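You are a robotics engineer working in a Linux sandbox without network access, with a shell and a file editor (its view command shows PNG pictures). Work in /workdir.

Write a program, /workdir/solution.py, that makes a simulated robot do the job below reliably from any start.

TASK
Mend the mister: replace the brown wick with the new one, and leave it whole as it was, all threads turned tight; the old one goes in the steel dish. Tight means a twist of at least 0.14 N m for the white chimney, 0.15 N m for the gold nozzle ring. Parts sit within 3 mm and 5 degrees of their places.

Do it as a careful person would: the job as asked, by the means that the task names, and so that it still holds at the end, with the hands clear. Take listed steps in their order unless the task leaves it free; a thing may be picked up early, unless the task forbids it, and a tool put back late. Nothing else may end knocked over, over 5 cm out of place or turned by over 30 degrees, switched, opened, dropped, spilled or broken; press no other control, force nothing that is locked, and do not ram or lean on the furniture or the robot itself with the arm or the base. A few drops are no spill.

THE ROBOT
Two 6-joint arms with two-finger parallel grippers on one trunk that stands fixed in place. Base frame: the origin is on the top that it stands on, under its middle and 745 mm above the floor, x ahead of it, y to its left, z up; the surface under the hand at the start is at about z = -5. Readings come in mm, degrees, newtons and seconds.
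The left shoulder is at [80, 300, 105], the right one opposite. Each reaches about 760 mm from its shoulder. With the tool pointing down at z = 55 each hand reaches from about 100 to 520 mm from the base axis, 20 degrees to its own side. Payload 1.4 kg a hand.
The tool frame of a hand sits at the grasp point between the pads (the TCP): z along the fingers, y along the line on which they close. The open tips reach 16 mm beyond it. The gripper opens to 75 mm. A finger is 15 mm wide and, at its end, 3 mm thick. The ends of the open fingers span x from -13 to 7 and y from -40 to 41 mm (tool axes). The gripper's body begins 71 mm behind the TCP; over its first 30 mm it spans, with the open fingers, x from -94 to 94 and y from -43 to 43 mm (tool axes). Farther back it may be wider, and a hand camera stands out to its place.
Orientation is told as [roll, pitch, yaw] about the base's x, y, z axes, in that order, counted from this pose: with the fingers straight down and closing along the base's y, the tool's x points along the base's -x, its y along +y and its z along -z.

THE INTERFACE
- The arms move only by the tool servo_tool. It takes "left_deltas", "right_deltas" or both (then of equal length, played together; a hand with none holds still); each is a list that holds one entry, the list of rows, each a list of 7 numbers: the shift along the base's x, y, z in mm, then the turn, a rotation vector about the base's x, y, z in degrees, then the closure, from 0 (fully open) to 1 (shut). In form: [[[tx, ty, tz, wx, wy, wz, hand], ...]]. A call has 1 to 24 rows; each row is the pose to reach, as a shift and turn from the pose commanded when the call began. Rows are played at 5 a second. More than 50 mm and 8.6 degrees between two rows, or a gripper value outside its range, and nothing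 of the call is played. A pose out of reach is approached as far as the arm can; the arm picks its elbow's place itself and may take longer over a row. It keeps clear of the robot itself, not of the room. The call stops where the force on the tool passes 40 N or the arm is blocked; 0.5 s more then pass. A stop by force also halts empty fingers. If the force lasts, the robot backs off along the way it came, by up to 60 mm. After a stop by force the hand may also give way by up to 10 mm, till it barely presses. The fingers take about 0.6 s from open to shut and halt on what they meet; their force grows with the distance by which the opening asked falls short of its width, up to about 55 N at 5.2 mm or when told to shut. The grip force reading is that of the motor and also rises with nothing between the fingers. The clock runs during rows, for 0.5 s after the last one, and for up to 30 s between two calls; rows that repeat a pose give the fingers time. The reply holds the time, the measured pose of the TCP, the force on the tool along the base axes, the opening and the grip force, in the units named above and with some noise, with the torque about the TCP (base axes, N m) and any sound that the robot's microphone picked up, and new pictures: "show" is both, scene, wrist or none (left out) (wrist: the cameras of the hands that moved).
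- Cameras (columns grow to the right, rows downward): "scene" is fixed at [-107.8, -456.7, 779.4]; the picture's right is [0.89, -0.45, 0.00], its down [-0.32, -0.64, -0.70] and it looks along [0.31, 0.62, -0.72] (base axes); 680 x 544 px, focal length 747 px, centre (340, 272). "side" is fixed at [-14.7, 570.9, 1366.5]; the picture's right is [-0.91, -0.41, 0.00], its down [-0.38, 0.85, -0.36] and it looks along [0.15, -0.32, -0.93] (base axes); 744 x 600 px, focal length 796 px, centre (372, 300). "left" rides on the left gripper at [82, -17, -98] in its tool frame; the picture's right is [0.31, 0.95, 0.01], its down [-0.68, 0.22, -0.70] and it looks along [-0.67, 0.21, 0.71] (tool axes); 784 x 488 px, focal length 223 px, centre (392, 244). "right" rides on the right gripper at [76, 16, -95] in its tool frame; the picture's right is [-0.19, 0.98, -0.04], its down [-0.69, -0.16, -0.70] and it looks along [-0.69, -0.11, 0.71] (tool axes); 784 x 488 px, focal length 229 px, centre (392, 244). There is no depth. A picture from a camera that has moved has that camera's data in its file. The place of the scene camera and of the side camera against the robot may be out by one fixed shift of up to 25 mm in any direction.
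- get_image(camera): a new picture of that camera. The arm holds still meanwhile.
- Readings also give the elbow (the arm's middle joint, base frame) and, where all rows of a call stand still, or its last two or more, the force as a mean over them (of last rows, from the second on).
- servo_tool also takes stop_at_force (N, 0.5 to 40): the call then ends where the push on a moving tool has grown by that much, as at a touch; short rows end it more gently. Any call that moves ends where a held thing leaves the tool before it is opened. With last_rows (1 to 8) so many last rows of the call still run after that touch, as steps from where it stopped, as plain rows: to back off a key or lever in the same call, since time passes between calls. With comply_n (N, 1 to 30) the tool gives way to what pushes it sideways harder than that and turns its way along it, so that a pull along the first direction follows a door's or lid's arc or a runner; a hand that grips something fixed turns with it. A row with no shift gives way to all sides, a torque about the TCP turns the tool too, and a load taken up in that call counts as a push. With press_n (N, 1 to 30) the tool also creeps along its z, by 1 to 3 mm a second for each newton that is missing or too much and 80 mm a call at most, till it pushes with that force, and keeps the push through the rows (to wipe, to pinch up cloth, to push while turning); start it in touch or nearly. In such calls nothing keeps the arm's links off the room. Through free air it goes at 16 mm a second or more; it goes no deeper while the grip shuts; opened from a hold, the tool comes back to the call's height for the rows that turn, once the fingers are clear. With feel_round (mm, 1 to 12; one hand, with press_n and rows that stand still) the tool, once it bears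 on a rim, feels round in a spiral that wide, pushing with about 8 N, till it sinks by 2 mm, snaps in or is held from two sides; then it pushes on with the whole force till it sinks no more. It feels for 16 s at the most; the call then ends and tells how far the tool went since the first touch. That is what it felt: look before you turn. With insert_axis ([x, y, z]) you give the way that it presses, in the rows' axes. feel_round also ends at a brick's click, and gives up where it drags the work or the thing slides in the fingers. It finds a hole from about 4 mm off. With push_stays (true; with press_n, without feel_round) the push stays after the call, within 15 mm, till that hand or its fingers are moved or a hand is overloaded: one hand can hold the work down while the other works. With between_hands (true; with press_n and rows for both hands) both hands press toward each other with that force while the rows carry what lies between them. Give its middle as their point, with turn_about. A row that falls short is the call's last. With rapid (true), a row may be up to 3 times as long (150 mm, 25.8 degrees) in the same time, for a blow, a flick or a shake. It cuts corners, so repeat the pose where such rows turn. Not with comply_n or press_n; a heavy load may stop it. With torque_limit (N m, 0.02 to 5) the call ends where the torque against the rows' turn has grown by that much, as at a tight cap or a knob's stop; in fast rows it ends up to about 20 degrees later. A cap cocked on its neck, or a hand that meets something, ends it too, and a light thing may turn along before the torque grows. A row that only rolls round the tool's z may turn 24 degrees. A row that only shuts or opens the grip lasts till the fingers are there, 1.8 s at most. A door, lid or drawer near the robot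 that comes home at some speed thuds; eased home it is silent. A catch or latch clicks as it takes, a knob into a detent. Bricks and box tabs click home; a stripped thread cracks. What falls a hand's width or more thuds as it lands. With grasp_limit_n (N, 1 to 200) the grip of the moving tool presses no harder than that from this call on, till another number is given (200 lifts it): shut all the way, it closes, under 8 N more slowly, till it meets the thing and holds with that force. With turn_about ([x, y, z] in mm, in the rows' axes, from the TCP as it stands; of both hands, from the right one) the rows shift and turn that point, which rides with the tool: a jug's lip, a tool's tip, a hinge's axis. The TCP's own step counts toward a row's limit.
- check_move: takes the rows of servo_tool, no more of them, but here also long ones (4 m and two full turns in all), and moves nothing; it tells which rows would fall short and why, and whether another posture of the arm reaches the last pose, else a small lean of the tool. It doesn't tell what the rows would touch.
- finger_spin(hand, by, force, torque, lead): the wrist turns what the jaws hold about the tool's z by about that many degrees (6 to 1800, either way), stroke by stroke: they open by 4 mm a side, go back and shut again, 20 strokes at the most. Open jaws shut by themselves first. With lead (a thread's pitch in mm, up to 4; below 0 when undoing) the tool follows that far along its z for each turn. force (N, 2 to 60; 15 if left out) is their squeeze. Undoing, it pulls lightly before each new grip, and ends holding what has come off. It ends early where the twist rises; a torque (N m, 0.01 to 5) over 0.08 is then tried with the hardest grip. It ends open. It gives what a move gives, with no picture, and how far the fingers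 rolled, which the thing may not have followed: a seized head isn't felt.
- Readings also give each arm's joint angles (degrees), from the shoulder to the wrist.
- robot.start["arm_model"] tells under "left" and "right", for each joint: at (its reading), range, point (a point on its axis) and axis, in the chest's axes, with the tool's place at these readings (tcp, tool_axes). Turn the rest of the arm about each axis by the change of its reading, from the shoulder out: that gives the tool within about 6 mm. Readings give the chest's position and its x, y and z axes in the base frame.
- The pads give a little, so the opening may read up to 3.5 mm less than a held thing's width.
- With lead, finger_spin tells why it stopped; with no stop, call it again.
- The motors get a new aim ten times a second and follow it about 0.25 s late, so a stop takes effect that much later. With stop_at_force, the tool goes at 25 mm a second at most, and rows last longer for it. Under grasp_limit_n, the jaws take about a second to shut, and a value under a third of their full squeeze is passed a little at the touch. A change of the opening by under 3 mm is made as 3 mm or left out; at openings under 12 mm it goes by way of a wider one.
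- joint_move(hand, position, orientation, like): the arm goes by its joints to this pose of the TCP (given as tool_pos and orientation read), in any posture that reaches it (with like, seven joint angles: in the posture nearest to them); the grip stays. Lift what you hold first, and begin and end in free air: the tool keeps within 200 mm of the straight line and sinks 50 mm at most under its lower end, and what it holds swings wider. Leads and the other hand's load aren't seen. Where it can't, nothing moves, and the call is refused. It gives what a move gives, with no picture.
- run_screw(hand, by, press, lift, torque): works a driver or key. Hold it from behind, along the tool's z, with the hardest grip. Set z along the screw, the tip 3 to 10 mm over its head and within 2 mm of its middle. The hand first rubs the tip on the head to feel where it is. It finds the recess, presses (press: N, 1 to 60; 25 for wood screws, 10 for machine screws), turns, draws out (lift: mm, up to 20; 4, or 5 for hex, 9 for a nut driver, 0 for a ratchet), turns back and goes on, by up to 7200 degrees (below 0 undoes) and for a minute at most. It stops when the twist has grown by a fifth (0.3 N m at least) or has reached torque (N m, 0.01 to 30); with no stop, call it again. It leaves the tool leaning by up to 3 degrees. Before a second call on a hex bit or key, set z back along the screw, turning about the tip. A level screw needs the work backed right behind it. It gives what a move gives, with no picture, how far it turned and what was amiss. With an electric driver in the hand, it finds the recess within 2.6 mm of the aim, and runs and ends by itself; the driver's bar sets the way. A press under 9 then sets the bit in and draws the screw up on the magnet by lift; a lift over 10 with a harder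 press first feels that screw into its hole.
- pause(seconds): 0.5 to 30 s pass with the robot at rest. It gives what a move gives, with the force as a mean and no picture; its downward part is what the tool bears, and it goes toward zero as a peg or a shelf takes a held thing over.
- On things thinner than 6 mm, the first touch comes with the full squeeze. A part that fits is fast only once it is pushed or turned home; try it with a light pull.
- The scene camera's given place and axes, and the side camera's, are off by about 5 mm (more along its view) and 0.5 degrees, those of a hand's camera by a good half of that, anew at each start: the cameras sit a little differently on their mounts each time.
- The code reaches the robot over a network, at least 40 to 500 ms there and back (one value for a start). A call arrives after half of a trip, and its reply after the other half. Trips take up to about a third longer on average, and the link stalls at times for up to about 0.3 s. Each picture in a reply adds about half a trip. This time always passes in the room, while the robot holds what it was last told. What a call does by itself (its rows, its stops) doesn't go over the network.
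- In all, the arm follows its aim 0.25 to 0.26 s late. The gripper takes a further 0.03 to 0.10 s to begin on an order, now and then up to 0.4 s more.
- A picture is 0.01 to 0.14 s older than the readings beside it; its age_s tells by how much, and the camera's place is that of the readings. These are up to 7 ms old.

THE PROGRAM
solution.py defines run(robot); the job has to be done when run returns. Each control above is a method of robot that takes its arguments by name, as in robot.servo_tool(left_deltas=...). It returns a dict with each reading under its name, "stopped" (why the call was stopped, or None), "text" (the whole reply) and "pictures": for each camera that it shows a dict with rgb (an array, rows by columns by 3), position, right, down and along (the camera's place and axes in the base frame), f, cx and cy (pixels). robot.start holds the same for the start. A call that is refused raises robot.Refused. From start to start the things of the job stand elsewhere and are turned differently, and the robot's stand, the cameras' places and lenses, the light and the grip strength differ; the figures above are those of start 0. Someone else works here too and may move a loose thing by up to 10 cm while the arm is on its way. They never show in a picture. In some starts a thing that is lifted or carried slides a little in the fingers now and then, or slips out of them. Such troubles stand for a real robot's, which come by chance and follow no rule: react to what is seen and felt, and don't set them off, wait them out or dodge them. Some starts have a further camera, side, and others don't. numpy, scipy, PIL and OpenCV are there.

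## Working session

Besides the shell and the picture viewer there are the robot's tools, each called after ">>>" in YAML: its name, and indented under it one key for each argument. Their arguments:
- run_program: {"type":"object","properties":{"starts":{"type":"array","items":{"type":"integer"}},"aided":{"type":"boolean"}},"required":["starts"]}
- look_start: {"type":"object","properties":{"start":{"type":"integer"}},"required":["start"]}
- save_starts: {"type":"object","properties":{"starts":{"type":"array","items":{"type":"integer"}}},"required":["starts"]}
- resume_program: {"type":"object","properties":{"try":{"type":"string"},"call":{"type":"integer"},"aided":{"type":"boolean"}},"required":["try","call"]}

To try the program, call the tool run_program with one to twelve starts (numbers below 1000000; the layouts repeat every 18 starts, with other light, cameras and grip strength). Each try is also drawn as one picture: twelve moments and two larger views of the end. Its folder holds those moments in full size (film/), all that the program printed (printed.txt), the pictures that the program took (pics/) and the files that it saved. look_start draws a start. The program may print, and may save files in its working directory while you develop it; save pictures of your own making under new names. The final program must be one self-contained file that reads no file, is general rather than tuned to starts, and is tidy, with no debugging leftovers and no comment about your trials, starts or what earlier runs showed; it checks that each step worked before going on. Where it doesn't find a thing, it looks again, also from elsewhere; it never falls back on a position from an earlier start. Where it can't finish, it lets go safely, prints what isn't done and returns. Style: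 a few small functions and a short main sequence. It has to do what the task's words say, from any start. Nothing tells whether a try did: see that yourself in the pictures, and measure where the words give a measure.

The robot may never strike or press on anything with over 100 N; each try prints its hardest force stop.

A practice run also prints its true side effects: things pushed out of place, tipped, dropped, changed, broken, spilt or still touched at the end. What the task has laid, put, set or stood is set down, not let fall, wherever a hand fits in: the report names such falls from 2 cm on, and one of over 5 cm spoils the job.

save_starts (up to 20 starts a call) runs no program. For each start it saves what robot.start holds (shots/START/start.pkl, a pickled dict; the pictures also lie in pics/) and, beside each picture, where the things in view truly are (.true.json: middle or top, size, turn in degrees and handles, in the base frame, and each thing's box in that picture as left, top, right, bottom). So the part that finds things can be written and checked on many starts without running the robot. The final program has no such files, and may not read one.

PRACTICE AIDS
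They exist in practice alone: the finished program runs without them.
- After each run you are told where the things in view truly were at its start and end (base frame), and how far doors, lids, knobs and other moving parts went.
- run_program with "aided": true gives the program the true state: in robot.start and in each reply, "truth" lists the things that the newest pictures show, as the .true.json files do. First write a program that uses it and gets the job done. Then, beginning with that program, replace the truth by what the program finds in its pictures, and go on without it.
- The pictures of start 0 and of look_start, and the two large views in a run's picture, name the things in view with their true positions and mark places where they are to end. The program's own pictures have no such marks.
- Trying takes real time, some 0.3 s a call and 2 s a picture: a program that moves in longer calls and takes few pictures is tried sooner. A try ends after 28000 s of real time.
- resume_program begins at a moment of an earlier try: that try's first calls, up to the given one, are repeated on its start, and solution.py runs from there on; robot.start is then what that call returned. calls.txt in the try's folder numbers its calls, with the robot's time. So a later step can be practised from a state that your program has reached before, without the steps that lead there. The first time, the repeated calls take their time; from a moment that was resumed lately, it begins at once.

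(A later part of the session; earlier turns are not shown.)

```bash
cd /workdir && sed -n 331,620p src/g_job.py; cat exp/dbg.py
```

```text
    ways = ways_to_lay(hand, np.tile(place, (8000, 1)), hand.room.table,
                       lambda top, foot: 60 * unit(top - foot) @ unit((hand.arm.base - place) * [1, 1, 0]))
    p, turn, _ = ways[hand.travel([way[2] for way in ways])]
    shape = hand.held.shapes[0]
    lay(hand, p, turn)
    find_loose(hand, shape, place)


def set_down(hand):
    """Stand the held part on the table or, if it is a wick or held unsuitably for that, lay it there."""
    if hand.held.shapes[0] not in (WICK, OLD_WICK):
        with suppress(NoWay):
            return park(hand)
    lay_handy(hand)


# ---------------------------------------------------------------- threads

def stroke_range(hand):
    """The tool's axes at the clockwise end of the widest free turn about the mister, and that turn's size."""
    mister = hand.room.things["mister"]
    turns = rot(UP * (bearing(mister.origin - hand.arm.base) + np.arange(-110, 111, 5))[:, None]) @ DOWN
    q, miss = hand.arm.solve(mister.origin - turns @ in_fingers(mister, 0).origin, turns, hand.limits)
    gaps = hand.clearance(q, ["mister"]) * (miss < 0.5) * (np.abs(q[:, 5]) < 108)
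    for margin in (18, 28, 40, 10):
        runs = [(min(np.argmin(np.r_[gaps[i:], 0] > margin) - 1, 35), i) for i in range(len(gaps))]
        steps, first = max(runs, key=lambda run: (run[0], -abs(run[1] + run[0] / 2 - 22)))
        if steps >= 8 and (gaps[first:first + steps + 1].min() > 40 or hand.allows(q[first:first + steps + 1:2])):
            return turns[first], 5 * steps
    raise Failed("there is no room to turn the hand")


def spin(hand, by, step=7.5, **options):
    """Turn the tool about the vertical through its fingertips."""
    angles = np.linspace(0, by, 2 + int(abs(by) / step))[1:, None]
    turns, roll = rot(UP * angles) @ hand.turn, hand.arm.chain(hand.q[None])[3][0, 5, 2] * np.eye(6)[5]
    path = hand.arm.solve(hand.p + hand.turn @ TIP - turns @ TIP, turns, hand.limits, hand.q + angles * roll)[0]
    return hand.play(path, **options)


def regrip(hand, clockwise):
    """Clasp the mister's top part anew, at the start of a stroke, and bear down. Returns the stroke's size."""
    things = hand.room.things
    held = in_fingers(things["mister"], 0)
    for _ in range(3):
        open_for(hand, things["mister"])
        turn, size = stroke_range(hand)
        p, turn = align(held, rot(UP * size * clockwise) @ turn, things["mister"])
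        if length(hand.p - p) > 15 or angle(hand.turn[:, 2], -UP) > 6:
            let_go(hand, things["mister"])
            reach_for(hand, "mister")
            continue
        hand.move(hand.line(p + 2 * UP, hand.turn))
        now, then = ((bearing(-axes[:, 0]) - bearing(p - hand.arm.base) + 180) % 360 for axes in (hand.turn, turn))
        spin(hand, then - now)
        hand.glide(p, turn, 2)
        if clasp(hand, "mister", held):
            hand.servo(np.zeros((3, 6)), press_n=GRIPS[held.shapes[0]].press)
            return size
        let_go(hand, things["mister"])
        reach_for(hand, "mister")
    raise Failed(f"the fingers did not get hold of the {held.shapes[0].name}")


def unscrew(hand):
    """Undo the mister's top part and lift it off."""
    shape, turned = reach_for(hand, "mister").shapes[0], 0
    while turned < 2200:
        size = regrip(hand, False)
        jammed = spin(hand, size, press_n=GRIPS[shape].press, **({"torque_limit": 0.3} if turned > 500 else {}))
        turned += size
        if (jammed or turned > 950) and pull_off(hand, "mister"):
            return
    raise Failed(f"the {shape.name} does not come off")


def tighten(hand, size, press):
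    """Turn on in small steps while the twist rises; returns whether it is tight, and the twist as read."""
    twists = [0.0]
    while size > 0 and (len(twists) < 10 or twists[-1] > 0.15):
        step = 2.5 if twists[-1] > 0.18 or len(twists) == 1 else 5
        spin(hand, -step, press_n=press)
        twists.append(hand.read("ft_torque")[2])
        if twists[-1] > 0.45 or min(twists[-2:]) > 0.31:
            return True, twists[-1]
        size -= step
    return False, twists[-1]


def screw_down(hand):
    """Turn the mister's top part till it is tight, and let go. Returns False if it got tight too soon: it is cocked."""
    shape = hand.room.things["mister"].shapes[-1]
    press, snug, tight, turned = GRIPS[shape].press, False, False, 0
    for _ in range(40):
        size = regrip(hand, True)
        before = hand.turn
        if snug:
            tight, twist = tighten(hand, size, press + 4)
            snug = twist > 0.15
        else:
            snug = spin(hand, -size, 7.5 if turned < 300 else 4, press_n=press, torque_limit=0.14)
        turned += length(rotvec(hand.turn @ before.T))
        if tight:
            let_go(hand, hand.room.things["mister"])
            return turned > 400
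        if turned > 2200:
            break
    raise Failed(f"the {shape.name} does not get tight")


# ---------------------------------------------------------------- checks and mishaps

def sits(view, mister, slack=3.5):
    """Whether the mister's top part shows within some millimetres of its place."""
    rest = locate(view, mister.rest, (3, 3, 2), 1, [mister.part])[1]
    seat = rest.plus(mister.shapes[-1]).part
    share, part = locate(view, seat, (2, 2, slack), 2.5, [rest])
    return share > FOUND and length(part.middle - seat.middle) < slack and angle(part.axis, UP) < 5


def seen_in_place(hand):
    mister, used = hand.room.things["mister"], []
    return any(sits(hand.look_at(mister.part.middle, 60, 170, used, ["mister"]), mister) for _ in range(3))


def find_dropped(hand):
    """Find a part that slipped: back in its seat, or loose."""
    things, lost, shape, used = hand.room.things, hand.load, hand.held.shapes[0], []
    let_go(hand)
    for _ in range(2 if length((things["mister"].origin - lost.middle)[:2]) < 70 + shape.radius else 0):
        bare, things["mister"] = things["mister"], things["mister"].plus(shape)
        view = hand.look_at(bare.top, 60, 190, used, ["mister"])
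        fit_thing(view, hand, "mister", 30)
        if sits(view, things["mister"], 4 + 1.3 * GRIPS[shape].proud):
            return
        things["mister"] = bare
        fit_thing(view, hand, "mister", 30)
    if shape is WICK and length((things["stand"].origin - lost.middle)[:2]) < 30:
        things["stand"] = things["stand"].plus(WICK)
        find_again(hand, "stand")
    else:
        find_loose(hand, shape, lost.middle)


def wick_in_dish(hand):
    room, used = hand.room, []
    for _ in range(3):
        view = hand.look_at(room.dish.centre, 70, 200, used)
        if any(room.dish.beyond(spot) < -5 for _, spot in warm_spots(view, room.table + 10, 9)):
            return True
    return False


def hand_for(hand, *places):
    """The hand to work at some places: this one, unless the other reaches them much better."""
    def strain(h):
        flat = np.multiply(places, [1, 1, 0])
        behind_trunk = np.maximum(85 - rod_distance(0 * UP, h.arm.base, flat), 0)
        return max(length(flat - h.arm.base) + 5 * behind_trunk) + 400 * h.balked

    if strain(hand) < max(strain(hand.other) + 60, 520):
        return hand
    hand.rise()
    return call_in(hand.other)


def call_in(hand):
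    """Raise the second hand and bring its frame into line with the first's."""
    things = hand.room.things
    if hand.home is None:
        hand.rise()
        known = things["mister"]
        if not calibrate(hand, (25, 25, 6, 0.004)):
            raise Failed(f"the {hand.side} hand does not see the mister")
        if length(known.origin - things["mister"].origin) < 35:
            hand.arm.shift, things["mister"] = known.origin - things["mister"].origin, known
            hand.correct(hand.offset)
    return hand


@contextmanager
def working(hand, *places):
    """Lends the hand that suits the places. What it cannot deliver is set down, what slips is found again."""
    worker = hand_for(hand, *places)
    try:
        try:
            yield worker
            hand.balked = hand.other.balked = 0
        except NoWay:
            if worker.held:
                set_down(worker)
            else:
                worker.balked += 1
    except Slipped:
        find_dropped(worker)
    if worker is not hand:
        worker.rise()


# ---------------------------------------------------------------- the job

def take_off(hand, shape):
    """Take the mister's top part off and stand it on the table."""
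    things = hand.room.things
    for _ in range(6):
        name = shape.name if shape.name in things else "mister"
        with working(hand, things[name].middle) as worker:
            if name == "mister" and GRIPS[shape].press:
                unscrew(worker)
            else:
                take(worker, name)
            set_down(worker)
        if shape.name in things and things["mister"].local(things[shape.name].middle)[0] > TANK.radius + shape.radius + 6:
            return
    raise Failed(f"the {shape.name} could not be taken off")


def discard_wick(hand):
    room = hand.room
    for _ in range(6):
        name = OLD_WICK.name if OLD_WICK.name in room.things else "mister"
        with working(hand, room.things[name].middle, room.dish.centre) as worker:
            take(worker, name)
            lay_in_dish(worker)
            if not wick_in_dish(worker):
                find_loose(worker, OLD_WICK, room.dish.centre)
        if OLD_WICK.name in room.things and room.dish.beyond(room.things[OLD_WICK.name].middle) < 0:
            del room.things[OLD_WICK.name]
        if OLD_WICK.name not in room.things and OLD_WICK not in room.things["mister"].shapes:
            return
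    raise Failed("the old wick did not get into the dish")


def put_back(hand, shape):
    """Put a part on the mister, screw it down if it has a thread, and see that it sits."""
    things, threaded = hand.room.things, GRIPS[shape].press > 0
    for _ in range(8):
        if shape not in things["mister"].shapes:
            name = shape.name if shape.name in things else "stand"
            with working(hand, things[name].middle, things["mister"].origin) as worker:
                take(worker, name, True)
                put_on(worker)
                if not threaded or worker is not hand:
                    let_go(worker, things["mister"])
        if shape in things["mister"].shapes:
            if (not threaded or screw_down(hand)) and seen_in_place(hand):
                return
            take_off(hand, shape)
    raise Failed(f"the {shape.name} does not sit")


def give_up(hands):
    """Set down what is held and lift the hands clear, as far as that is possible."""
    for hand in hands:
        if hand.held:
            with suppress(Exception):
                set_down(hand)
        if hand.home is not None:
            with suppress(Exception):
                let_go(hand)
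                hand.rise()


def run(robot):
    room = Room()
    left, right = hands = [Hand(robot, side, room) for side in ("left", "right")]
    left.other, right.other = right, left
    try:
        hand = explore(robot, hands)
        for shape in (RING, COVER, CHIMNEY, HEAD):
            take_off(hand, shape)
        discard_wick(hand)
        for shape in (WICK, HEAD, CHIMNEY, COVER, RING):
            put_back(hand, shape)
        hand.rise()
    except Exception as trouble:
        print(f"The mister is not mended: {trouble}.")
        give_up(hands)
import pickle, time, traceback, os, zlib
np.set_printoptions(precision=1, suppress=True, linewidth=200)
LOG = []; TRUE = {}; OUT = []; STATE = {}
def say(*a): OUT.append('%4d %5.0f ' % (len(LOG) - 1, STATE.get('clock', 0)) + ' '.join(str(x) for x in a))
class Logged:
    def __init__(s, r): s.r = r; s.start = r.start; s.Refused = r.Refused; s.keep('start', {}, r.start)
    def keep(s, n, k, r):
        LOG.append((n, k, {a: b for a, b in r.items() if a != 'arm_model' or n == 'start'}))
        STATE['clock'] = r.get('clock', STATE.get('clock', 0))
        for t in r.get('truth', []) or []: TRUE[t['name']] = dict(t, i=len(LOG) - 1)
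        odd = [l for l in r.get('text', '').split('\n') if l.strip() and not l.startswith(('left_', 'right_', 'chest', 'clock', 'left joints', 'right joints'))]
        if n == 'check_move': return
        if r.get('stopped') or any(w in ' '.join(odd) for w in ('sound', 'heard', 'thud', 'crack', 'click', 'short')): say('      !', r.get('stopped'), '|', ' '.join(odd)[:230] if not r.get('stopped') or 'sound' in ' '.join(odd) else '')
    def __getattr__(s, n):
        def f(**k):
            r = getattr(s.r, n)(**k); s.keep(n, k, r); return r
        return f
NAMES = {'mister': 'mister tank', 'stand': 'new wick', 'old wick': 'brown wick', 'mist head': 'black mist head', 'chimney': 'white chimney', 'cover': 'wooden cover', 'nozzle ring': 'gold nozzle ring'}
def tr(name):
    t = TRUE.get(NAMES.get(name, name))
    return '' if not t else 'T%s t%s y%s%s' % (np.array(t['centre']), t.get('tilt'), t['yaw'], '' if t['i'] == len(LOG) - 1 else ' old')
def wrap(name, after=None, before=None, owner=None):
    g = globals(); f = getattr(owner, name) if owner else g[name]
    def w(*a, **k):
        if before: say(name, before(*a, **k))
        r = f(*a, **k)
        if after: say('  ', name, after(r, *a, **k))
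        return r
    setattr(owner, name, w) if owner else g.__setitem__(name, w)
FITS = []
_locate = locate
def locate(view, guess, *a, **k):
    r = _locate(view, guess, *a, **k); STATE['share'] = r[0]; STATE.setdefault('shares', []).append(round(float(r[0]), 2))
    FITS.append((view.i, view.eye, view.axes, view.hidden.copy() if not FITS or FITS[-1][0] != view.i else None, guess, a, k, r)); return r
_vi = View.__init__
def vi(s, p): _vi(s, p); s.i = len(LOG) - 1
View.__init__ = vi
def ft(h): return 'F%s Tz%.2f w%.1f' % (h.read('ft_force'), h.read('ft_torque')[2], h.width)
def mid(b, name): return replace(b, shapes=b.shapes[:1] if name == 'mister' else b.shapes[-1:]).middle
def tip(h): return h.p + h.turn @ TIP
wrap('fit_thing', lambda r, v, h, n, radius=0, **k: '%s r%d %.2f moved %s at %s %s' % (n, radius, STATE['share'], r if r is None else round(r, 1), mid(h.room.things[n], n), tr(n)))
wrap('fit_held', lambda r, h, v: '%s %s tool %s ax %s world %s %s' % (h.held.shapes[0].name, STATE['shares'][-2:], h.held.middle, np.degrees(h.held.axis[:2]), h.load.middle, tr(h.held.shapes[0].name)))
wrap('fit_offsets', lambda r, h, looks, *a: '%d %.2f off %s at %s s %.3f misfit %.1f %s s %.3f' % (len(looks), STATE['share'], r[0], mid(r[1], 'mister'), r[1].scale, r[2], tr('mister'), TRUE.get('mister tank', {'size': [0]})['size'][0] / 105))
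wrap('find_leaflet', lambda r, *a: '%.2f %s %d %s' % (r[0], r[1], r[2], tr('mister leaflet')))
_fd = find_dish
def find_dish(*a): r = _fd(*a); STATE['dish'] = r; return r
wrap('allows', lambda r, h, p: 'spin ' if r else '%s %s' % (r, p[-1].round()), owner=Hand)
wrap('aim', None, lambda h, d: '%.1f' % d)
wrap('shut', lambda r, h, s: ft(h) if s == 4 else 'spin ', owner=Hand)
wrap('fit_dish', lambda r, v, h, p: '%s at %s: %.2f %s %s %s %s' % (r, p, STATE['dish'][0], STATE['dish'][1].centre, STATE['dish'][1].yaw, np.array(STATE['dish'][1].size), tr('steel dish')))
wrap('meet_stand', None, lambda h, p: p)
wrap('meet_mister', None, lambda h, v, p: p)
def freeze(x):
    if isinstance(x, Shape): return ('@S', x.name)
    if isinstance(x, (Body, Dish, Area, Room, Arm, Hand)): return ('@O', type(x).__name__, {k: freeze(v) for k, v in vars(x).items() if k not in ('robot', 'other', 'reply') and not (k == 'room')})
    if isinstance(x, (list, tuple)): return type(x)(freeze(y) for y in x)
    if isinstance(x, dict): return {a: freeze(b) for a, b in x.items()}
    return x
def thaw(x):
    if isinstance(x, tuple) and x and isinstance(x[0], str) and x[0] == '@S': return {s.name: s for s in STACK + (STAND, WICK)}[x[1]]
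    if isinstance(x, tuple) and x and isinstance(x[0], str) and x[0] == '@O':
        o = object.__new__(globals()[x[1]]); o.__dict__.update(thaw(x[2])); return o
    if isinstance(x, (list, tuple)): return type(x)(thaw(y) for y in x)
    if isinstance(x, dict): return {a: thaw(b) for a, b in x.items()}
    return x
SNAPS = {}
def snap(step):
    def f(h, s=None):
        SNAPS[len(LOG) - 1] = (step, s and s.name, freeze([h.room, h, h.other]), LOG[-1][2] if 'clock' in LOG[-1][2] and 'left_width' in LOG[-1][2] else h.reply)
        return (s.name if s else '') + ' =========='
    return f
for n in ('take_off', 'discard_wick', 'put_back'): wrap(n, None, snap(n))
wrap('sits', lambda r, v, t, *sl: '%s %s %s off %s lean %.1f' % (t.shapes[-1].name, r, STATE['shares'][-2:], FITS[-1][7][1].middle - FITS[-1][4].middle, angle(FITS[-1][7][1].axis, UP)))
wrap('pull_off', lambda r, h, n: '%s %s' % (r, '%.2f dz %.1f' % (STATE['share'], FITS[-1][7][1].origin[2] - FITS[-1][4].origin[2] + 4) if n == 'mister' and GRIPS[h.held.shapes[0]].press else ''))
wrap('find_dropped', None, lambda h: 'SLIP %s at %s' % (h.held.shapes[0].name, h.load.middle))
def pose(b): return '%s t%.0f w%.0f' % (b.middle.round(), angle(b.axis, UP), bearing(b.axis))
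wrap('loose_fits', lambda r, v, room, s, p, n: 'n%d at %s %s | %s' % (n, p.round(), '; '.join('%.2f %s' % (a, pose(b)) for a, b in sorted(r, key=lambda f: -f[0])[:2]), tr(s.name)) if r or n > 3 else 'spin ')
wrap('meet_part', lambda r, h, s, p: '%s %s %s' % (r, pose(h.room.things[s.name]) if r else '', tr(s.name)))
wrap('screw_down', lambda r, h: r)
wrap('set_down', None, lambda h: '')
wrap('find_again', None, lambda h, n: n)
wrap('call_in', None, lambda h: h.side)
wrap('lay_handy', None, lambda h: '')
wrap('wick_in_dish', lambda r, h: '%s %s %s' % (r, [(round(float(a), 2), round(float(h.room.dish.beyond(b)))) for a, b in STATE['warm'] if h.room.dish.beyond(b) < 10], tr('brown wick')))
_ws = warm_spots
def warm_spots(*a): STATE['warm'] = _ws(*a); return STATE['warm']
wrap('give_up', None, lambda h: 'FAILED ' + traceback.format_exc()[-700:])
wrap('reach_for', lambda r, h, n, *a: 'q %s tilt %.0f gap %.0f' % (h.q.round(), angle(r.axis, -UP), h.clearance(h.q[None], [n], True)[0]))
wrap('clasp', lambda r, h, n, held: '%s %s miss %s' % (r, ft(h), h.in_tool(h.room.things[n]).at(GRIPS[held.shapes[0]].tips) - TIP))
wrap('spin', lambda r, h, by, *a, **k: '%d %s %s tip %s' % (by, k.get('press_n', ''), ft(h), tip(h)) if k else '')
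_lower = lower
def lower(h, p, turn, *b):
    steps = []; play = h.play
    def pl(*a, **k):
        r = play(*a, **k); steps.append('%.1f(%.1f)%+.0f' % (h.p[2] - p[2], length((h.p - p)[:2]), h.read('ft_force')[2])); return r
    h.play = pl
    try: return _lower(h, p, turn, *b)
    finally: del h.play; say('   lower', ' '.join(steps))
_fl, _hr, SEARCHES = find_loose, hide_robot, []
def find_loose(h, shape, place):
    r = h.room; STATE['search'] = d = dict(i=len(LOG) - 1, shape=shape.name, place=place, things={k: ('B', [s.name for s in b.shapes], b.origin, b.axis, b.scale) for k, b in r.things.items()}, table=r.table, leaflet=r.leaflet, dish=vars(r.dish), top=r.top.extent, air=r.air.extent, views=[], side=h.side, offset=h.offset)
    try: _fl(h, shape, place)
    finally: del STATE['search']; d['truth'] = TRUE.get(NAMES.get(shape.name, shape.name)); pickle.dump(d, open('search_%03d.pkl' % d['i'], 'wb'))
def hide_robot(v, h, *a):
    _hr(v, h, *a)
    if 'search' in STATE:
        c = dict(LOG[-1][2]['pictures'][h.side]); c['png'] = cv2.imencode('.png', np.asarray(c.pop('rgb'), np.uint8))[1]
        STATE['search']['views'].append((len(LOG) - 1, c, v.eye, v.axes, cv2.imencode('.png', v.hidden)[1]))
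    return v
_run = run
def run(robot):
    t0 = time.process_time()
    try: _run(Logged(robot)); say('END')
    except Exception: say('EXC', traceback.format_exc()[-900:])
    finally:
        open('dbg.txt', 'w').write('\n'.join(l for l in OUT if not l.endswith('spin ')) + '\n')
        for i, (n, k, r) in enumerate(LOG):
            for c in r.get('pictures', {}).values(): c['png'] = cv2.imencode('.png', np.asarray(c.pop('rgb'), np.uint8))[1]
        def plain(x):
            if isinstance(x, Body): return ('B', [s.name for s in x.shapes], x.origin, x.axis, x.scale)
            if isinstance(x, (list, tuple)): return [plain(y) for y in x]
            if isinstance(x, dict): return {a: plain(b) for a, b in x.items()}
            if isinstance(x, np.ndarray) and x.dtype == np.uint8: return cv2.imencode('.png', x)[1]
            return x
        pickle.dump((LOG, plain(FITS)), open('log.pkl', 'wb')); pickle.dump({k: v[:3] for k, v in SNAPS.items()}, open('snaps.pkl', 'wb'))
        print([l.split('SLIP')[1][:12] for l in OUT if 'SLIP' in l], OUT[-1][-200:], 'cpu %.0f' % (time.process_time() - t0), 'pics', sum(n == 'get_image' for n, _, _ in LOG))
```

```bash
cd /workdir && cp -r src src_v4 && cat ed.py && for f in src/*.py; do awk -v f=$f 'length>120{print f":"FNR": "length}' $f; done | wc -l; cat src/*.py | awk '{print length}' | sort -n | tail -3; cat exp/drop.py | head -40; grep -n "discard_wick" -r --include=*.py . | grep -v "^./src_v\|^./sol" | cut -c1-150
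```

```text
def sub(f,a,b,n=1):
    import glob
    f=glob.glob(f'/workdir/src/{f}*')[0] if len(f)==1 else f
    s=open(f).read(); assert s.count(a)>=1,(f,a); open(f,'w').write(s.replace(a,b,n))
def between(f,a,b,new):
    import glob
    f=glob.glob(f'/workdir/src/{f}*')[0] if len(f)==1 else f
    s=open(f).read(); i=s.index(a); j=s.index(b,i+1) if b else len(s); open(f,'w').write(s[:i]+new+s[j:])
28
132
133
133
# forced slips within the first seconds of a lift
import random as _random
_play = Hand.play
DROPS = {'left': None, 'n': 0}
_pull = pull_off
def pull_off(h, name):
    if 'rng' not in DROPS: DROPS['rng'] = _random.Random(int(abs(h.camera).sum() * 1000) + SEED)
    R = DROPS['rng']; s = h.room.things[name].shapes[-1]; DROPS.setdefault(s.name, 0)
    DROPS['left'] = R.randrange(3, ROWS) if R.random() < CHANCE.get(s, REST) and DROPS[s.name] < (3 if s is COVER else 1) else None
    return _pull(h, name)
def play(h, path, **k):
    if h.held and DROPS['left'] is not None and not k:
        n = DROPS['left']; DROPS['left'] -= len(path)
        if DROPS['left'] < 0:
            DROPS['left'] = None; servo = h.robot.servo_tool; name = h.held.shapes[0].name; DROPS[name] += 1
            if n > 20: _play(h, path[:n - 10]); path = path[n - 10:]; n = 10
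            def slack(**k):
                for row in k[h.side + '_deltas'][0][n:]: row[6] = float(1 - (h.width + 5) / 75)
                return servo(**k)
            h.robot.servo_tool = slack
            try: _play(h, path[:n + 1])
            finally: del h.robot.servo_tool
            say('FORCED', name, n, len(path)); raise Slipped()
    return _play(h, path, **k)
Hand.play = play
SEED = 0; CHANCE = {COVER: 0.65}; REST = 0.1; ROWS = 28
./src/g_job.py:548:def discard_wick(hand):
./src/g_job.py:602:        discard_wick(hand)
./runs/023_start60/solution.py:1814:def discard_wick(hand):
./runs/023_start60/solution.py:1868:        discard_wick(hand)
./runs/023_start60/solution.py:1946:for n in ('take_off', 'discard_wick', 'put_back'): wrap(n, None, snap(n))
./runs/022_start51/solution.py:1778:def discard_wick(hand):
./runs/022_start51/solution.py:1832:        discard_wick(hand)
./runs/022_start51/solution.py:1908:for n in ('take_off', 'discard_wick', 'put_back'): wrap(n, None, snap(n))
./runs/016_start3/solution.py:1611:def discard_wick(hand):
./runs/016_start3/solution.py:1672:        discard_wick(hand)
./runs/016_start3/solution.py:1748:for n in ('take_off', 'discard_wick', 'put_back'): wrap(n, None, snap(n))
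./runs/016_start8/solution.py:1611:def discard_wick(hand):
./runs/016_start8/solution.py:1672:        discard_wick(hand)
./runs/016_start8/solution.py:1748:for n in ('take_off', 'discard_wick', 'put_back'): wrap(n, None, snap(n))
./runs/019_start27/solution.py:1690:def discard_wick(hand):
./runs/019_start27/solution.py:1751:        discard_wick(hand)
./runs/019_start27/solution.py:1827:for n in ('take_off', 'discard_wick', 'put_back'): wrap(n, None, snap(n))
./runs/019_start29/solution.py:1690:def discard_wick(hand):
./runs/019_start29/solution.py:1751:        discard_wick(hand)
./runs/019_start29/solution.py:1827:for n in ('take_off', 'discard_wick', 'put_back'): wrap(n, None, snap(n))
./runs/022_start62/solution.py:1778:def discard_wick(hand):
./runs/022_start62/solution.py:1832:        discard_wick(hand)
./runs/022_start62/solution.py:1908:for n in ('take_off', 'discard_wick', 'put_back'): wrap(n, None, snap(n))
./runs/018_start2/solution.py:1690:def discard_wick(hand):
./runs/018_start2/solution.py:1751:        discard_wick(hand)
./runs/018_start2/solution.py:1827:for n in ('take_off', 'discard_wick', 'put_back'): wrap(n, None, snap(n))
./runs/019_start19/solution.py:1690:def discard_wick(hand):
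./runs/019_start19/solution.py:1751:        discard_wick(hand)
./runs/019_start19/solution.py:1827:for n in ('take_off', 'discard_wick', 'put_back'): wrap(n, None, snap(n))
./runs/016_start4/solution.py:1611:def discard_wick(hand):
./runs/016_start4/solution.py:1672:        discard_wick(hand)
./runs/016_start4/solution.py:1748:for n in ('take_off', 'discard_wick', 'put_back'): wrap(n, None, snap(n))
./runs/023_start40/solution.py:1814:def discard_wick(hand):
./runs/023_start40/solution.py:1868:        discard_wick(hand)
./runs/023_start40/solution.py:1946:for n in ('take_off', 'discard_wick', 'put_back'): wrap(n, None, snap(n))
./runs/019_start28/solution.py:1690:def discard_wick(hand):
./runs/019_start28/solution.py:1751:        discard_wick(hand)
./runs/019_start28/solution.py:1827:for n in ('take_off', 'discard_wick', 'put_back'): wrap(n, None, snap(n))
./runs/022_start48/solution.py:1778:def discard_wick(hand):
./runs/022_start48/solution.py:1832:        discard_wick(hand)
./runs/022_start48/solution.py:1908:for n in ('take_off', 'discard_wick', 'put_back'): wrap(n, None, snap(n))
./runs/020_start5/solution.py:1778:def discard_wick(hand):
./runs/020_start5/solution.py:1832:        discard_wick(hand)
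./runs/020_start5/solution.py:1908:for n in ('take_off', 'discard_wick', 'put_back'): wrap(n, None, snap(n))
./runs/024_start44/solution.py:1814:def discard_wick(hand):
./runs/024_start44/solution.py:1868:        discard_wick(hand)
./runs/023_start39/solution.py:1814:def discard_wick(hand):
./runs/023_start39/solution.py:1868:        discard_wick(hand)
./runs/023_start39/solution.py:1946:for n in ('take_off', 'discard_wick', 'put_back'): wrap(n, None, snap(n))
./runs/022_start52/solution.py:1778:def discard_wick(hand):
./runs/022_start52/solution.py:1832:        discard_wick(hand)
./runs/022_start52/solution.py:1908:for n in ('take_off', 'discard_wick', 'put_back'): wrap(n, None, snap(n))
./runs/023_start51/solution.py:1814:def discard_wick(hand):
./runs/023_start51/solution.py:1868:        discard_wick(hand)
./runs/023_start51/solution.py:1946:for n in ('take_off', 'discard_wick', 'put_back'): wrap(n, None, snap(n))
./runs/022_start53/solution.py:1778:def discard_wick(hand):
./runs/022_start53/solution.py:1832:        discard_wick(hand)
./runs/022_start53/solution.py:1908:for n in ('take_off', 'discard_wick', 'put_back'): wrap(n, None, snap(n))
./runs/020_start12/solution.py:1778:def discard_wick(hand):
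./runs/020_start12/solution.py:1832:        discard_wick(hand)
./runs/020_start12/solution.py:1908:for n in ('take_off', 'discard_wick', 'put_back'): wrap(n, None, snap(n))
./runs/023_start44/solution.py:1814:def discard_wick(hand):
./runs/023_start44/solution.py:1868:        discard_wick(hand)
./runs/023_start44/solution.py:1946:for n in ('take_off', 'discard_wick', 'put_back'): wrap(n, None, snap(n))
./runs/025_start62/solution.py:1837:def discard_wick(hand):
./runs/025_start62/solution.py:1891:        discard_wick(hand)
./runs/025_start62/solution.py:1971:for n in ('take_off', 'discard_wick', 'put_back'): wrap(n, None, snap(n))
./runs/022_start50/solution.py:1778:def discard_wick(hand):
./runs/022_start50/solution.py:1832:        discard_wick(hand)
./runs/022_start50/solution.py:1908:for n in ('take_off', 'discard_wick', 'put_back'): wrap(n, None, snap(n))
./runs/019_start23/solution.py:1690:def discard_wick(hand):
./runs/019_start23/solution.py:1751:        discard_wick(hand)
./runs/019_start23/solution.py:1827:for n in ('take_off', 'discard_wick', 'put_back'): wrap(n, None, snap(n))
./runs/025_start53/solution.py:1837:def discard_wick(hand):
./runs/025_start53/solution.py:1891:        discard_wick(hand)
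./runs/025_start53/solution.py:1971:for n in ('take_off', 'discard_wick', 'put_back'): wrap(n, None, snap(n))
./runs/021_start33/solution.py:1779:def discard_wick(hand):
./runs/021_start33/solution.py:1833:        discard_wick(hand)
./runs/021_start33/solution.py:1909:for n in ('take_off', 'discard_wick', 'put_back'): wrap(n, None, snap(n))
./runs/022_start44/solution.py:1778:def discard_wick(hand):
./runs/022_start44/solution.py:1832:        discard_wick(hand)
./runs/022_start44/solution.py:1908:for n in ('take_off', 'discard_wick', 'put_back'): wrap(n, None, snap(n))
./runs/025_start46/solution.py:1837:def discard_wick(hand):
./runs/025_start46/solution.py:1891:        discard_wick(hand)
./runs/025_start46/solution.py:1971:for n in ('take_off', 'discard_wick', 'put_back'): wrap(n, None, snap(n))
./runs/025_start49/solution.py:1837:def discard_wick(hand):
./runs/025_start49/solution.py:1891:        discard_wick(hand)
./runs/025_start49/solution.py:1971:for n in ('take_off', 'discard_wick', 'put_back'): wrap(n, None, snap(n))
./runs/025_start44/solution.py:1837:def discard_wick(hand):
./runs/025_start44/solution.py:1891:        discard_wick(hand)
./runs/025_start44/solution.py:1971:for n in ('take_off', 'discard_wick', 'put_back'): wrap(n, None, snap(n))
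./runs/016_start11/solution.py:1611:def discard_wick(hand):
./runs/016_start11/solution.py:1672:        discard_wick(hand)
./runs/016_start11/solution.py:1748:for n in ('take_off', 'discard_wick', 'put_back'): wrap(n, None, snap(n))
./runs/019_start20/solution.py:1690:def discard_wick(hand):
./runs/019_start20/solution.py:1751:        discard_wick(hand)
./runs/019_start20/solution.py:1827:for n in ('take_off', 'discard_wick', 'put_back'): wrap(n, None, snap(n))
./runs/025_start48/solution.py:1837:def discard_wick(hand):
./runs/025_start48/solution.py:1891:        discard_wick(hand)
./runs/025_start48/solution.py:1971:for n in ('take_off', 'discard_wick', 'put_back'): wrap(n, None, snap(n))
./runs/021_start34/solution.py:1779:def discard_wick(hand):
./runs/021_start34/solution.py:1833:        discard_wick(hand)
./runs/021_start34/solution.py:1909:for n in ('take_off', 'discard_wick', 'put_back'): wrap(n, None, snap(n))
./runs/022_start54/solution.py:1778:def discard_wick(hand):
./runs/022_start54/solution.py:1832:        discard_wick(hand)
./runs/022_start54/solution.py:1908:for n in ('take_off', 'discard_wick', 'put_back'): wrap(n, None, snap(n))
./runs/018_start5/solution.py:1690:def discard_wick(hand):
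./runs/018_start5/solution.py:1751:        discard_wick(hand)
./runs/018_start5/solution.py:1827:for n in ('take_off', 'discard_wick', 'put_back'): wrap(n, None, snap(n))
./runs/022_start60/solution.py:1778:def discard_wick(hand):
./runs/022_start60/solution.py:1832:        discard_wick(hand)
./runs/022_start60/solution.py:1908:for n in ('take_off', 'discard_wick', 'put_back'): wrap(n, None, snap(n))
./runs/021_start36/solution.py:1779:def discard_wick(hand):
./runs/021_start36/solution.py:1833:        discard_wick(hand)
./runs/021_start36/solution.py:1909:for n in ('take_off', 'discard_wick', 'put_back'): wrap(n, None, snap(n))
./runs/018_start6/solution.py:1690:def discard_wick(hand):
./runs/018_start6/solution.py:1751:        discard_wick(hand)
./runs/018_start6/solution.py:1827:for n in ('take_off', 'discard_wick', 'put_back'): wrap(n, None, snap(n))
./runs/023_start34/solution.py:1814:def discard_wick(hand):
./runs/023_start34/solution.py:1868:        discard_wick(hand)
./runs/023_start34/solution.py:1946:for n in ('take_off', 'discard_wick', 'put_back'): wrap(n, None, snap(n))
./runs/020_start2/solution.py:1778:def discard_wick(hand):
./runs/020_start2/solution.py:1832:        discard_wick(hand)
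./runs/020_start2/solution.py:1908:for n in ('take_off', 'discard_wick', 'put_back'): wrap(n, None, snap(n))
./runs/016_start0/solution.py:1611:def discard_wick(hand):
./runs/016_start0/solution.py:1672:        discard_wick(hand)
./runs/016_start0/solution.py:1748:for n in ('take_off', 'discard_wick', 'put_back'): wrap(n, None, snap(n))
./runs/022_start49/solution.py:1778:def discard_wick(hand):
./runs/022_start49/solution.py:1832:        discard_wick(hand)
./runs/022_start49/solution.py:1908:for n in ('take_off', 'discard_wick', 'put_back'): wrap(n, None, snap(n))
./runs/025_start50/solution.py:1837:def discard_wick(hand):
./runs/025_start50/solution.py:1891:        discard_wick(hand)
./runs/025_start50/solution.py:1971:for n in ('take_off', 'discard_wick', 'put_back'): wrap(n, None, snap(n))
./runs/020_start0/solution.py:1778:def discard_wick(hand):
./runs/020_start0/solution.py:1832:        discard_wick(hand)
./runs/020_start0/solution.py:1908:for n in ('take_off', 'discard_wick', 'put_back'): wrap(n, None, snap(n))
./runs/018_start12/solution.py:1690:def discard_wick(hand):
./runs/018_start12/solution.py:1751:        discard_wick(hand)
./runs/018_start12/solution.py:1827:for n in ('take_off', 'discard_wick', 'put_back'): wrap(n, None, snap(n))
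./runs/022_start39/solution.py:1778:def discard_wick(hand):
./runs/022_start39/solution.py:1832:        discard_wick(hand)
./runs/022_start39/solution.py:1908:for n in ('take_off', 'discard_wick', 'put_back'): wrap(n, None, snap(n))
./runs/018_start8/solution.py:1690:def discard_wick(hand):
./runs/018_start8/solution.py:1751:        discard_wick(hand)
./runs/018_start8/solution.py:1827:for n in ('take_off', 'discard_wick', 'put_back'): wrap(n, None, snap(n))
./runs/021_start30/solution.py:1779:def discard_wick(hand):
./runs/021_start30/solution.py:1833:        discard_wick(hand)
./runs/021_start30/solution.py:1909:for n in ('take_off', 'discard_wick', 'put_back'): wrap(n, None, snap(n))
./runs/022_start40/solution.py:1778:def discard_wick(hand):
./runs/022_start40/solution.py:1832:        discard_wick(hand)
./runs/022_start40/solution.py:1908:for n in ('take_off', 'discard_wick', 'put_back'): wrap(n, None, snap(n))
./runs/021_start42/solution.py:1779:def discard_wick(hand):
./runs/021_start42/solution.py:1833:        discard_wick(hand)
./runs/021_start42/solution.py:1909:for n in ('take_off', 'discard_wick', 'put_back'): wrap(n, None, snap(n))
./runs/018_start14/solution.py:1690:def discard_wick(hand):
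./runs/018_start14/solution.py:1751:        discard_wick(hand)
./runs/018_start14/solution.py:1827:for n in ('take_off', 'discard_wick', 'put_back'): wrap(n, None, snap(n))
./runs/019_start25/solution.py:1690:def discard_wick(hand):
./runs/019_start25/solution.py:1751:        discard_wick(hand)
./runs/019_start25/solution.py:1827:for n in ('take_off', 'discard_wick', 'put_back'): wrap(n, None, snap(n))
./runs/019_start26/solution.py:1690:def discard_wick(hand):
./runs/019_start26/solution.py:1751:        discard_wick(hand)
./runs/019_start26/solution.py:1827:for n in ('take_off', 'discard_wick', 'put_back'): wrap(n, None, snap(n))
./runs/020_start13/solution.py:1778:def discard_wick(hand):
./runs/020_start13/solution.py:1832:        discard_wick(hand)
./runs/020_start13/solution.py:1908:for n in ('take_off', 'discard_wick', 'put_back'): wrap(n, None, snap(n))
./runs/021_start31/solution.py:1779:def discard_wick(hand):
./runs/021_start31/solution.py:1833:        discard_wick(hand)
./runs/021_start31/solution.py:1909:for n in ('take_off', 'discard_wick', 'put_back'): wrap(n, None, snap(n))
./runs/016_start17/solution.py:1611:def discard_wick(hand):
./runs/016_start17/solution.py:1672:        discard_wick(hand)
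./runs/016_start17/solution.py:1748:for n in ('take_off', 'discard_wick', 'put_back'): wrap(n, None, snap(n))
./exp/dbg.py:72:for n in ('take_off', 'discard_wick', 'put_back'): wrap(n, None, snap(n))
```

```bash
cd /workdir && for f in src/*.py; do awk -v f=$(basename $f | cut -c1) 'length>120{print f":"FNR":"$0}' $f; done
```

```text
b:53:TANK = Shape("tank", ((49, 0), (52.5, 3.4), (52.5, 44), (46.2, 44), (46.2, 48.6), (13.8, 48.6), (13.8, 60.5), (7, 60.5)),
b:64:STAND = Shape("stand", ((85, 3), (85, 11.3), (45, 11.3), (45, 34)), ())  # the room that the stand takes up round its wick
c:57:        top.tone = cv2.remap(soft, np.float32(np.clip(uv, -9, 9000)), None, cv2.INTER_LINEAR, borderMode=cv2.BORDER_REPLICATE)
c:74:        tones = [self.read(self.tone, self.project(points)) for points in (body.at(heights[:, None]) + np.outer(radii, out), table)]
c:197:        leans = grid(*[np.linspace(-1.5, 1.5, 1 + 2 * int(lean / 2)) * lean * (lean >= 2)] * 2) @ swing(UP, start.axis)[:, :2].T
d:47:                step = np.linalg.solve(slope @ slope.transpose(0, 2, 1) + 0.005 * np.eye(6), slope @ miss[..., None])[..., 0]
d:87:        out = np.abs((points - self.centre)[..., :2] @ rot(UP * self.yaw)[:2, :2]) - np.array(self.size) / 2 + DISH_CORNER
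d:99:        self.extent = np.maximum(self.extent, (np.atleast_2d(centres)[:, :2] @ self.WAYS + np.reshape(radii, (-1, 1))).max(0))
e:100:        steps = np.maximum(length(np.diff(p, axis=0)) / 42, length(rotvec(turn[1:] @ turn[:-1].transpose(0, 2, 1))) / 8.2)
e:165:            rows = max(length(np.diff(p, axis=0)).max() / 30, length(rotvec(turn[1:] @ turn[:-1].transpose(0, 2, 1))).max() / 6.5)
e:233:        for *centre, radius in [*gripper_balls(self.width, self.camera)[:-2], *(self.held.balls() if self.held else [])]:
e:249:        cost = (6 * (1 - seen) + 2 * np.abs(np.log(length(eyes - target) / distance)) + (unit(eyes - target)[:, 2] - 0.8) ** 2 / 0.08
e:260:            self.move(self.line(np.r_[self.p[:2], 325], rot(UP * bearing(self.p - self.arm.base)) @ rot([0, -40, 0]) @ DOWN))
f:123:            view.hide(np.vstack([body.at(z) + (r + 4) * body.scale * heading(np.arange(0, 360, 30)) @ swing(UP, body.axis).T
f:282:    views = [hide_robot(View(picture), hands[0], False) for name, picture in pictures.items() if name not in ("left", "right")]
f:292:    search("stand", look_round(hand, views), lambda view: plate_spots(view, room), lambda place: meet_stand(hand, place))
f:307:            for level in np.arange(room.table + 3, min(mister.top[2], 90) if near else room.table + 4, 24 * mister.scale):
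f:322:    tones = [view.read(view.tone, view.project(points))[0].mean(1) for points in (disc, head.balls()[0, :3] + 8 * unit(square(1)))]
f:328:    others = [body for body in room.things.values() if STAND not in body.shapes and length(body.middle - guess.middle) < 200]
f:332:              and room.distance(part.middle, room.things) > -8 and not (HEAD in part.shapes and wrong_way_round(view, part)))
f:339:    shifts = shifts[room.distance(np.r_[place[:2], room.table + 10] + shifts, ["mister", "stand"]) > shape.radius / 4 - 8]
f:371:        spots = [(score * np.exp(-length(spot - place) / 400), spot) for score, spot in spots if room.top.depth(spot) > -80]
f:372:        return [(score, part.middle) for spot in likeliest(spots, 9) for score, part in loose_fits(view, room, shape, spot, 3)]
g:45:    (q, miss), (above, short) = (hand.arm.solve(goal.origin - turns @ held.origin + up * UP, turns, hand.limits) for up in (0, rise))
g:47:    cost = np.interp(gaps, (-5, 0, 20, 45), (80, 8.5, 2.5, 0)) + short / 3 + (q[:, 5] / 70) ** 2 + length(above - hand.q) / 200
g:141:    part = part.placed(GRIPS[part.shapes[0]].lying, part.at(GRIPS[part.shapes[0]].lying) * [1, 0, 1], unit(part.axis * [1, 0, 1]))
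g:173:    firm, slid = (locate(view, hand.load, slack, lean, axes=hand.turn) for slack, lean in (((1.5, 0.7, 1.5), 1.5), ((6, 1, 6), 8)))
g:543:        if shape.name in things and things["mister"].local(things[shape.name].middle)[0] > TANK.radius + shape.radius + 6:
```

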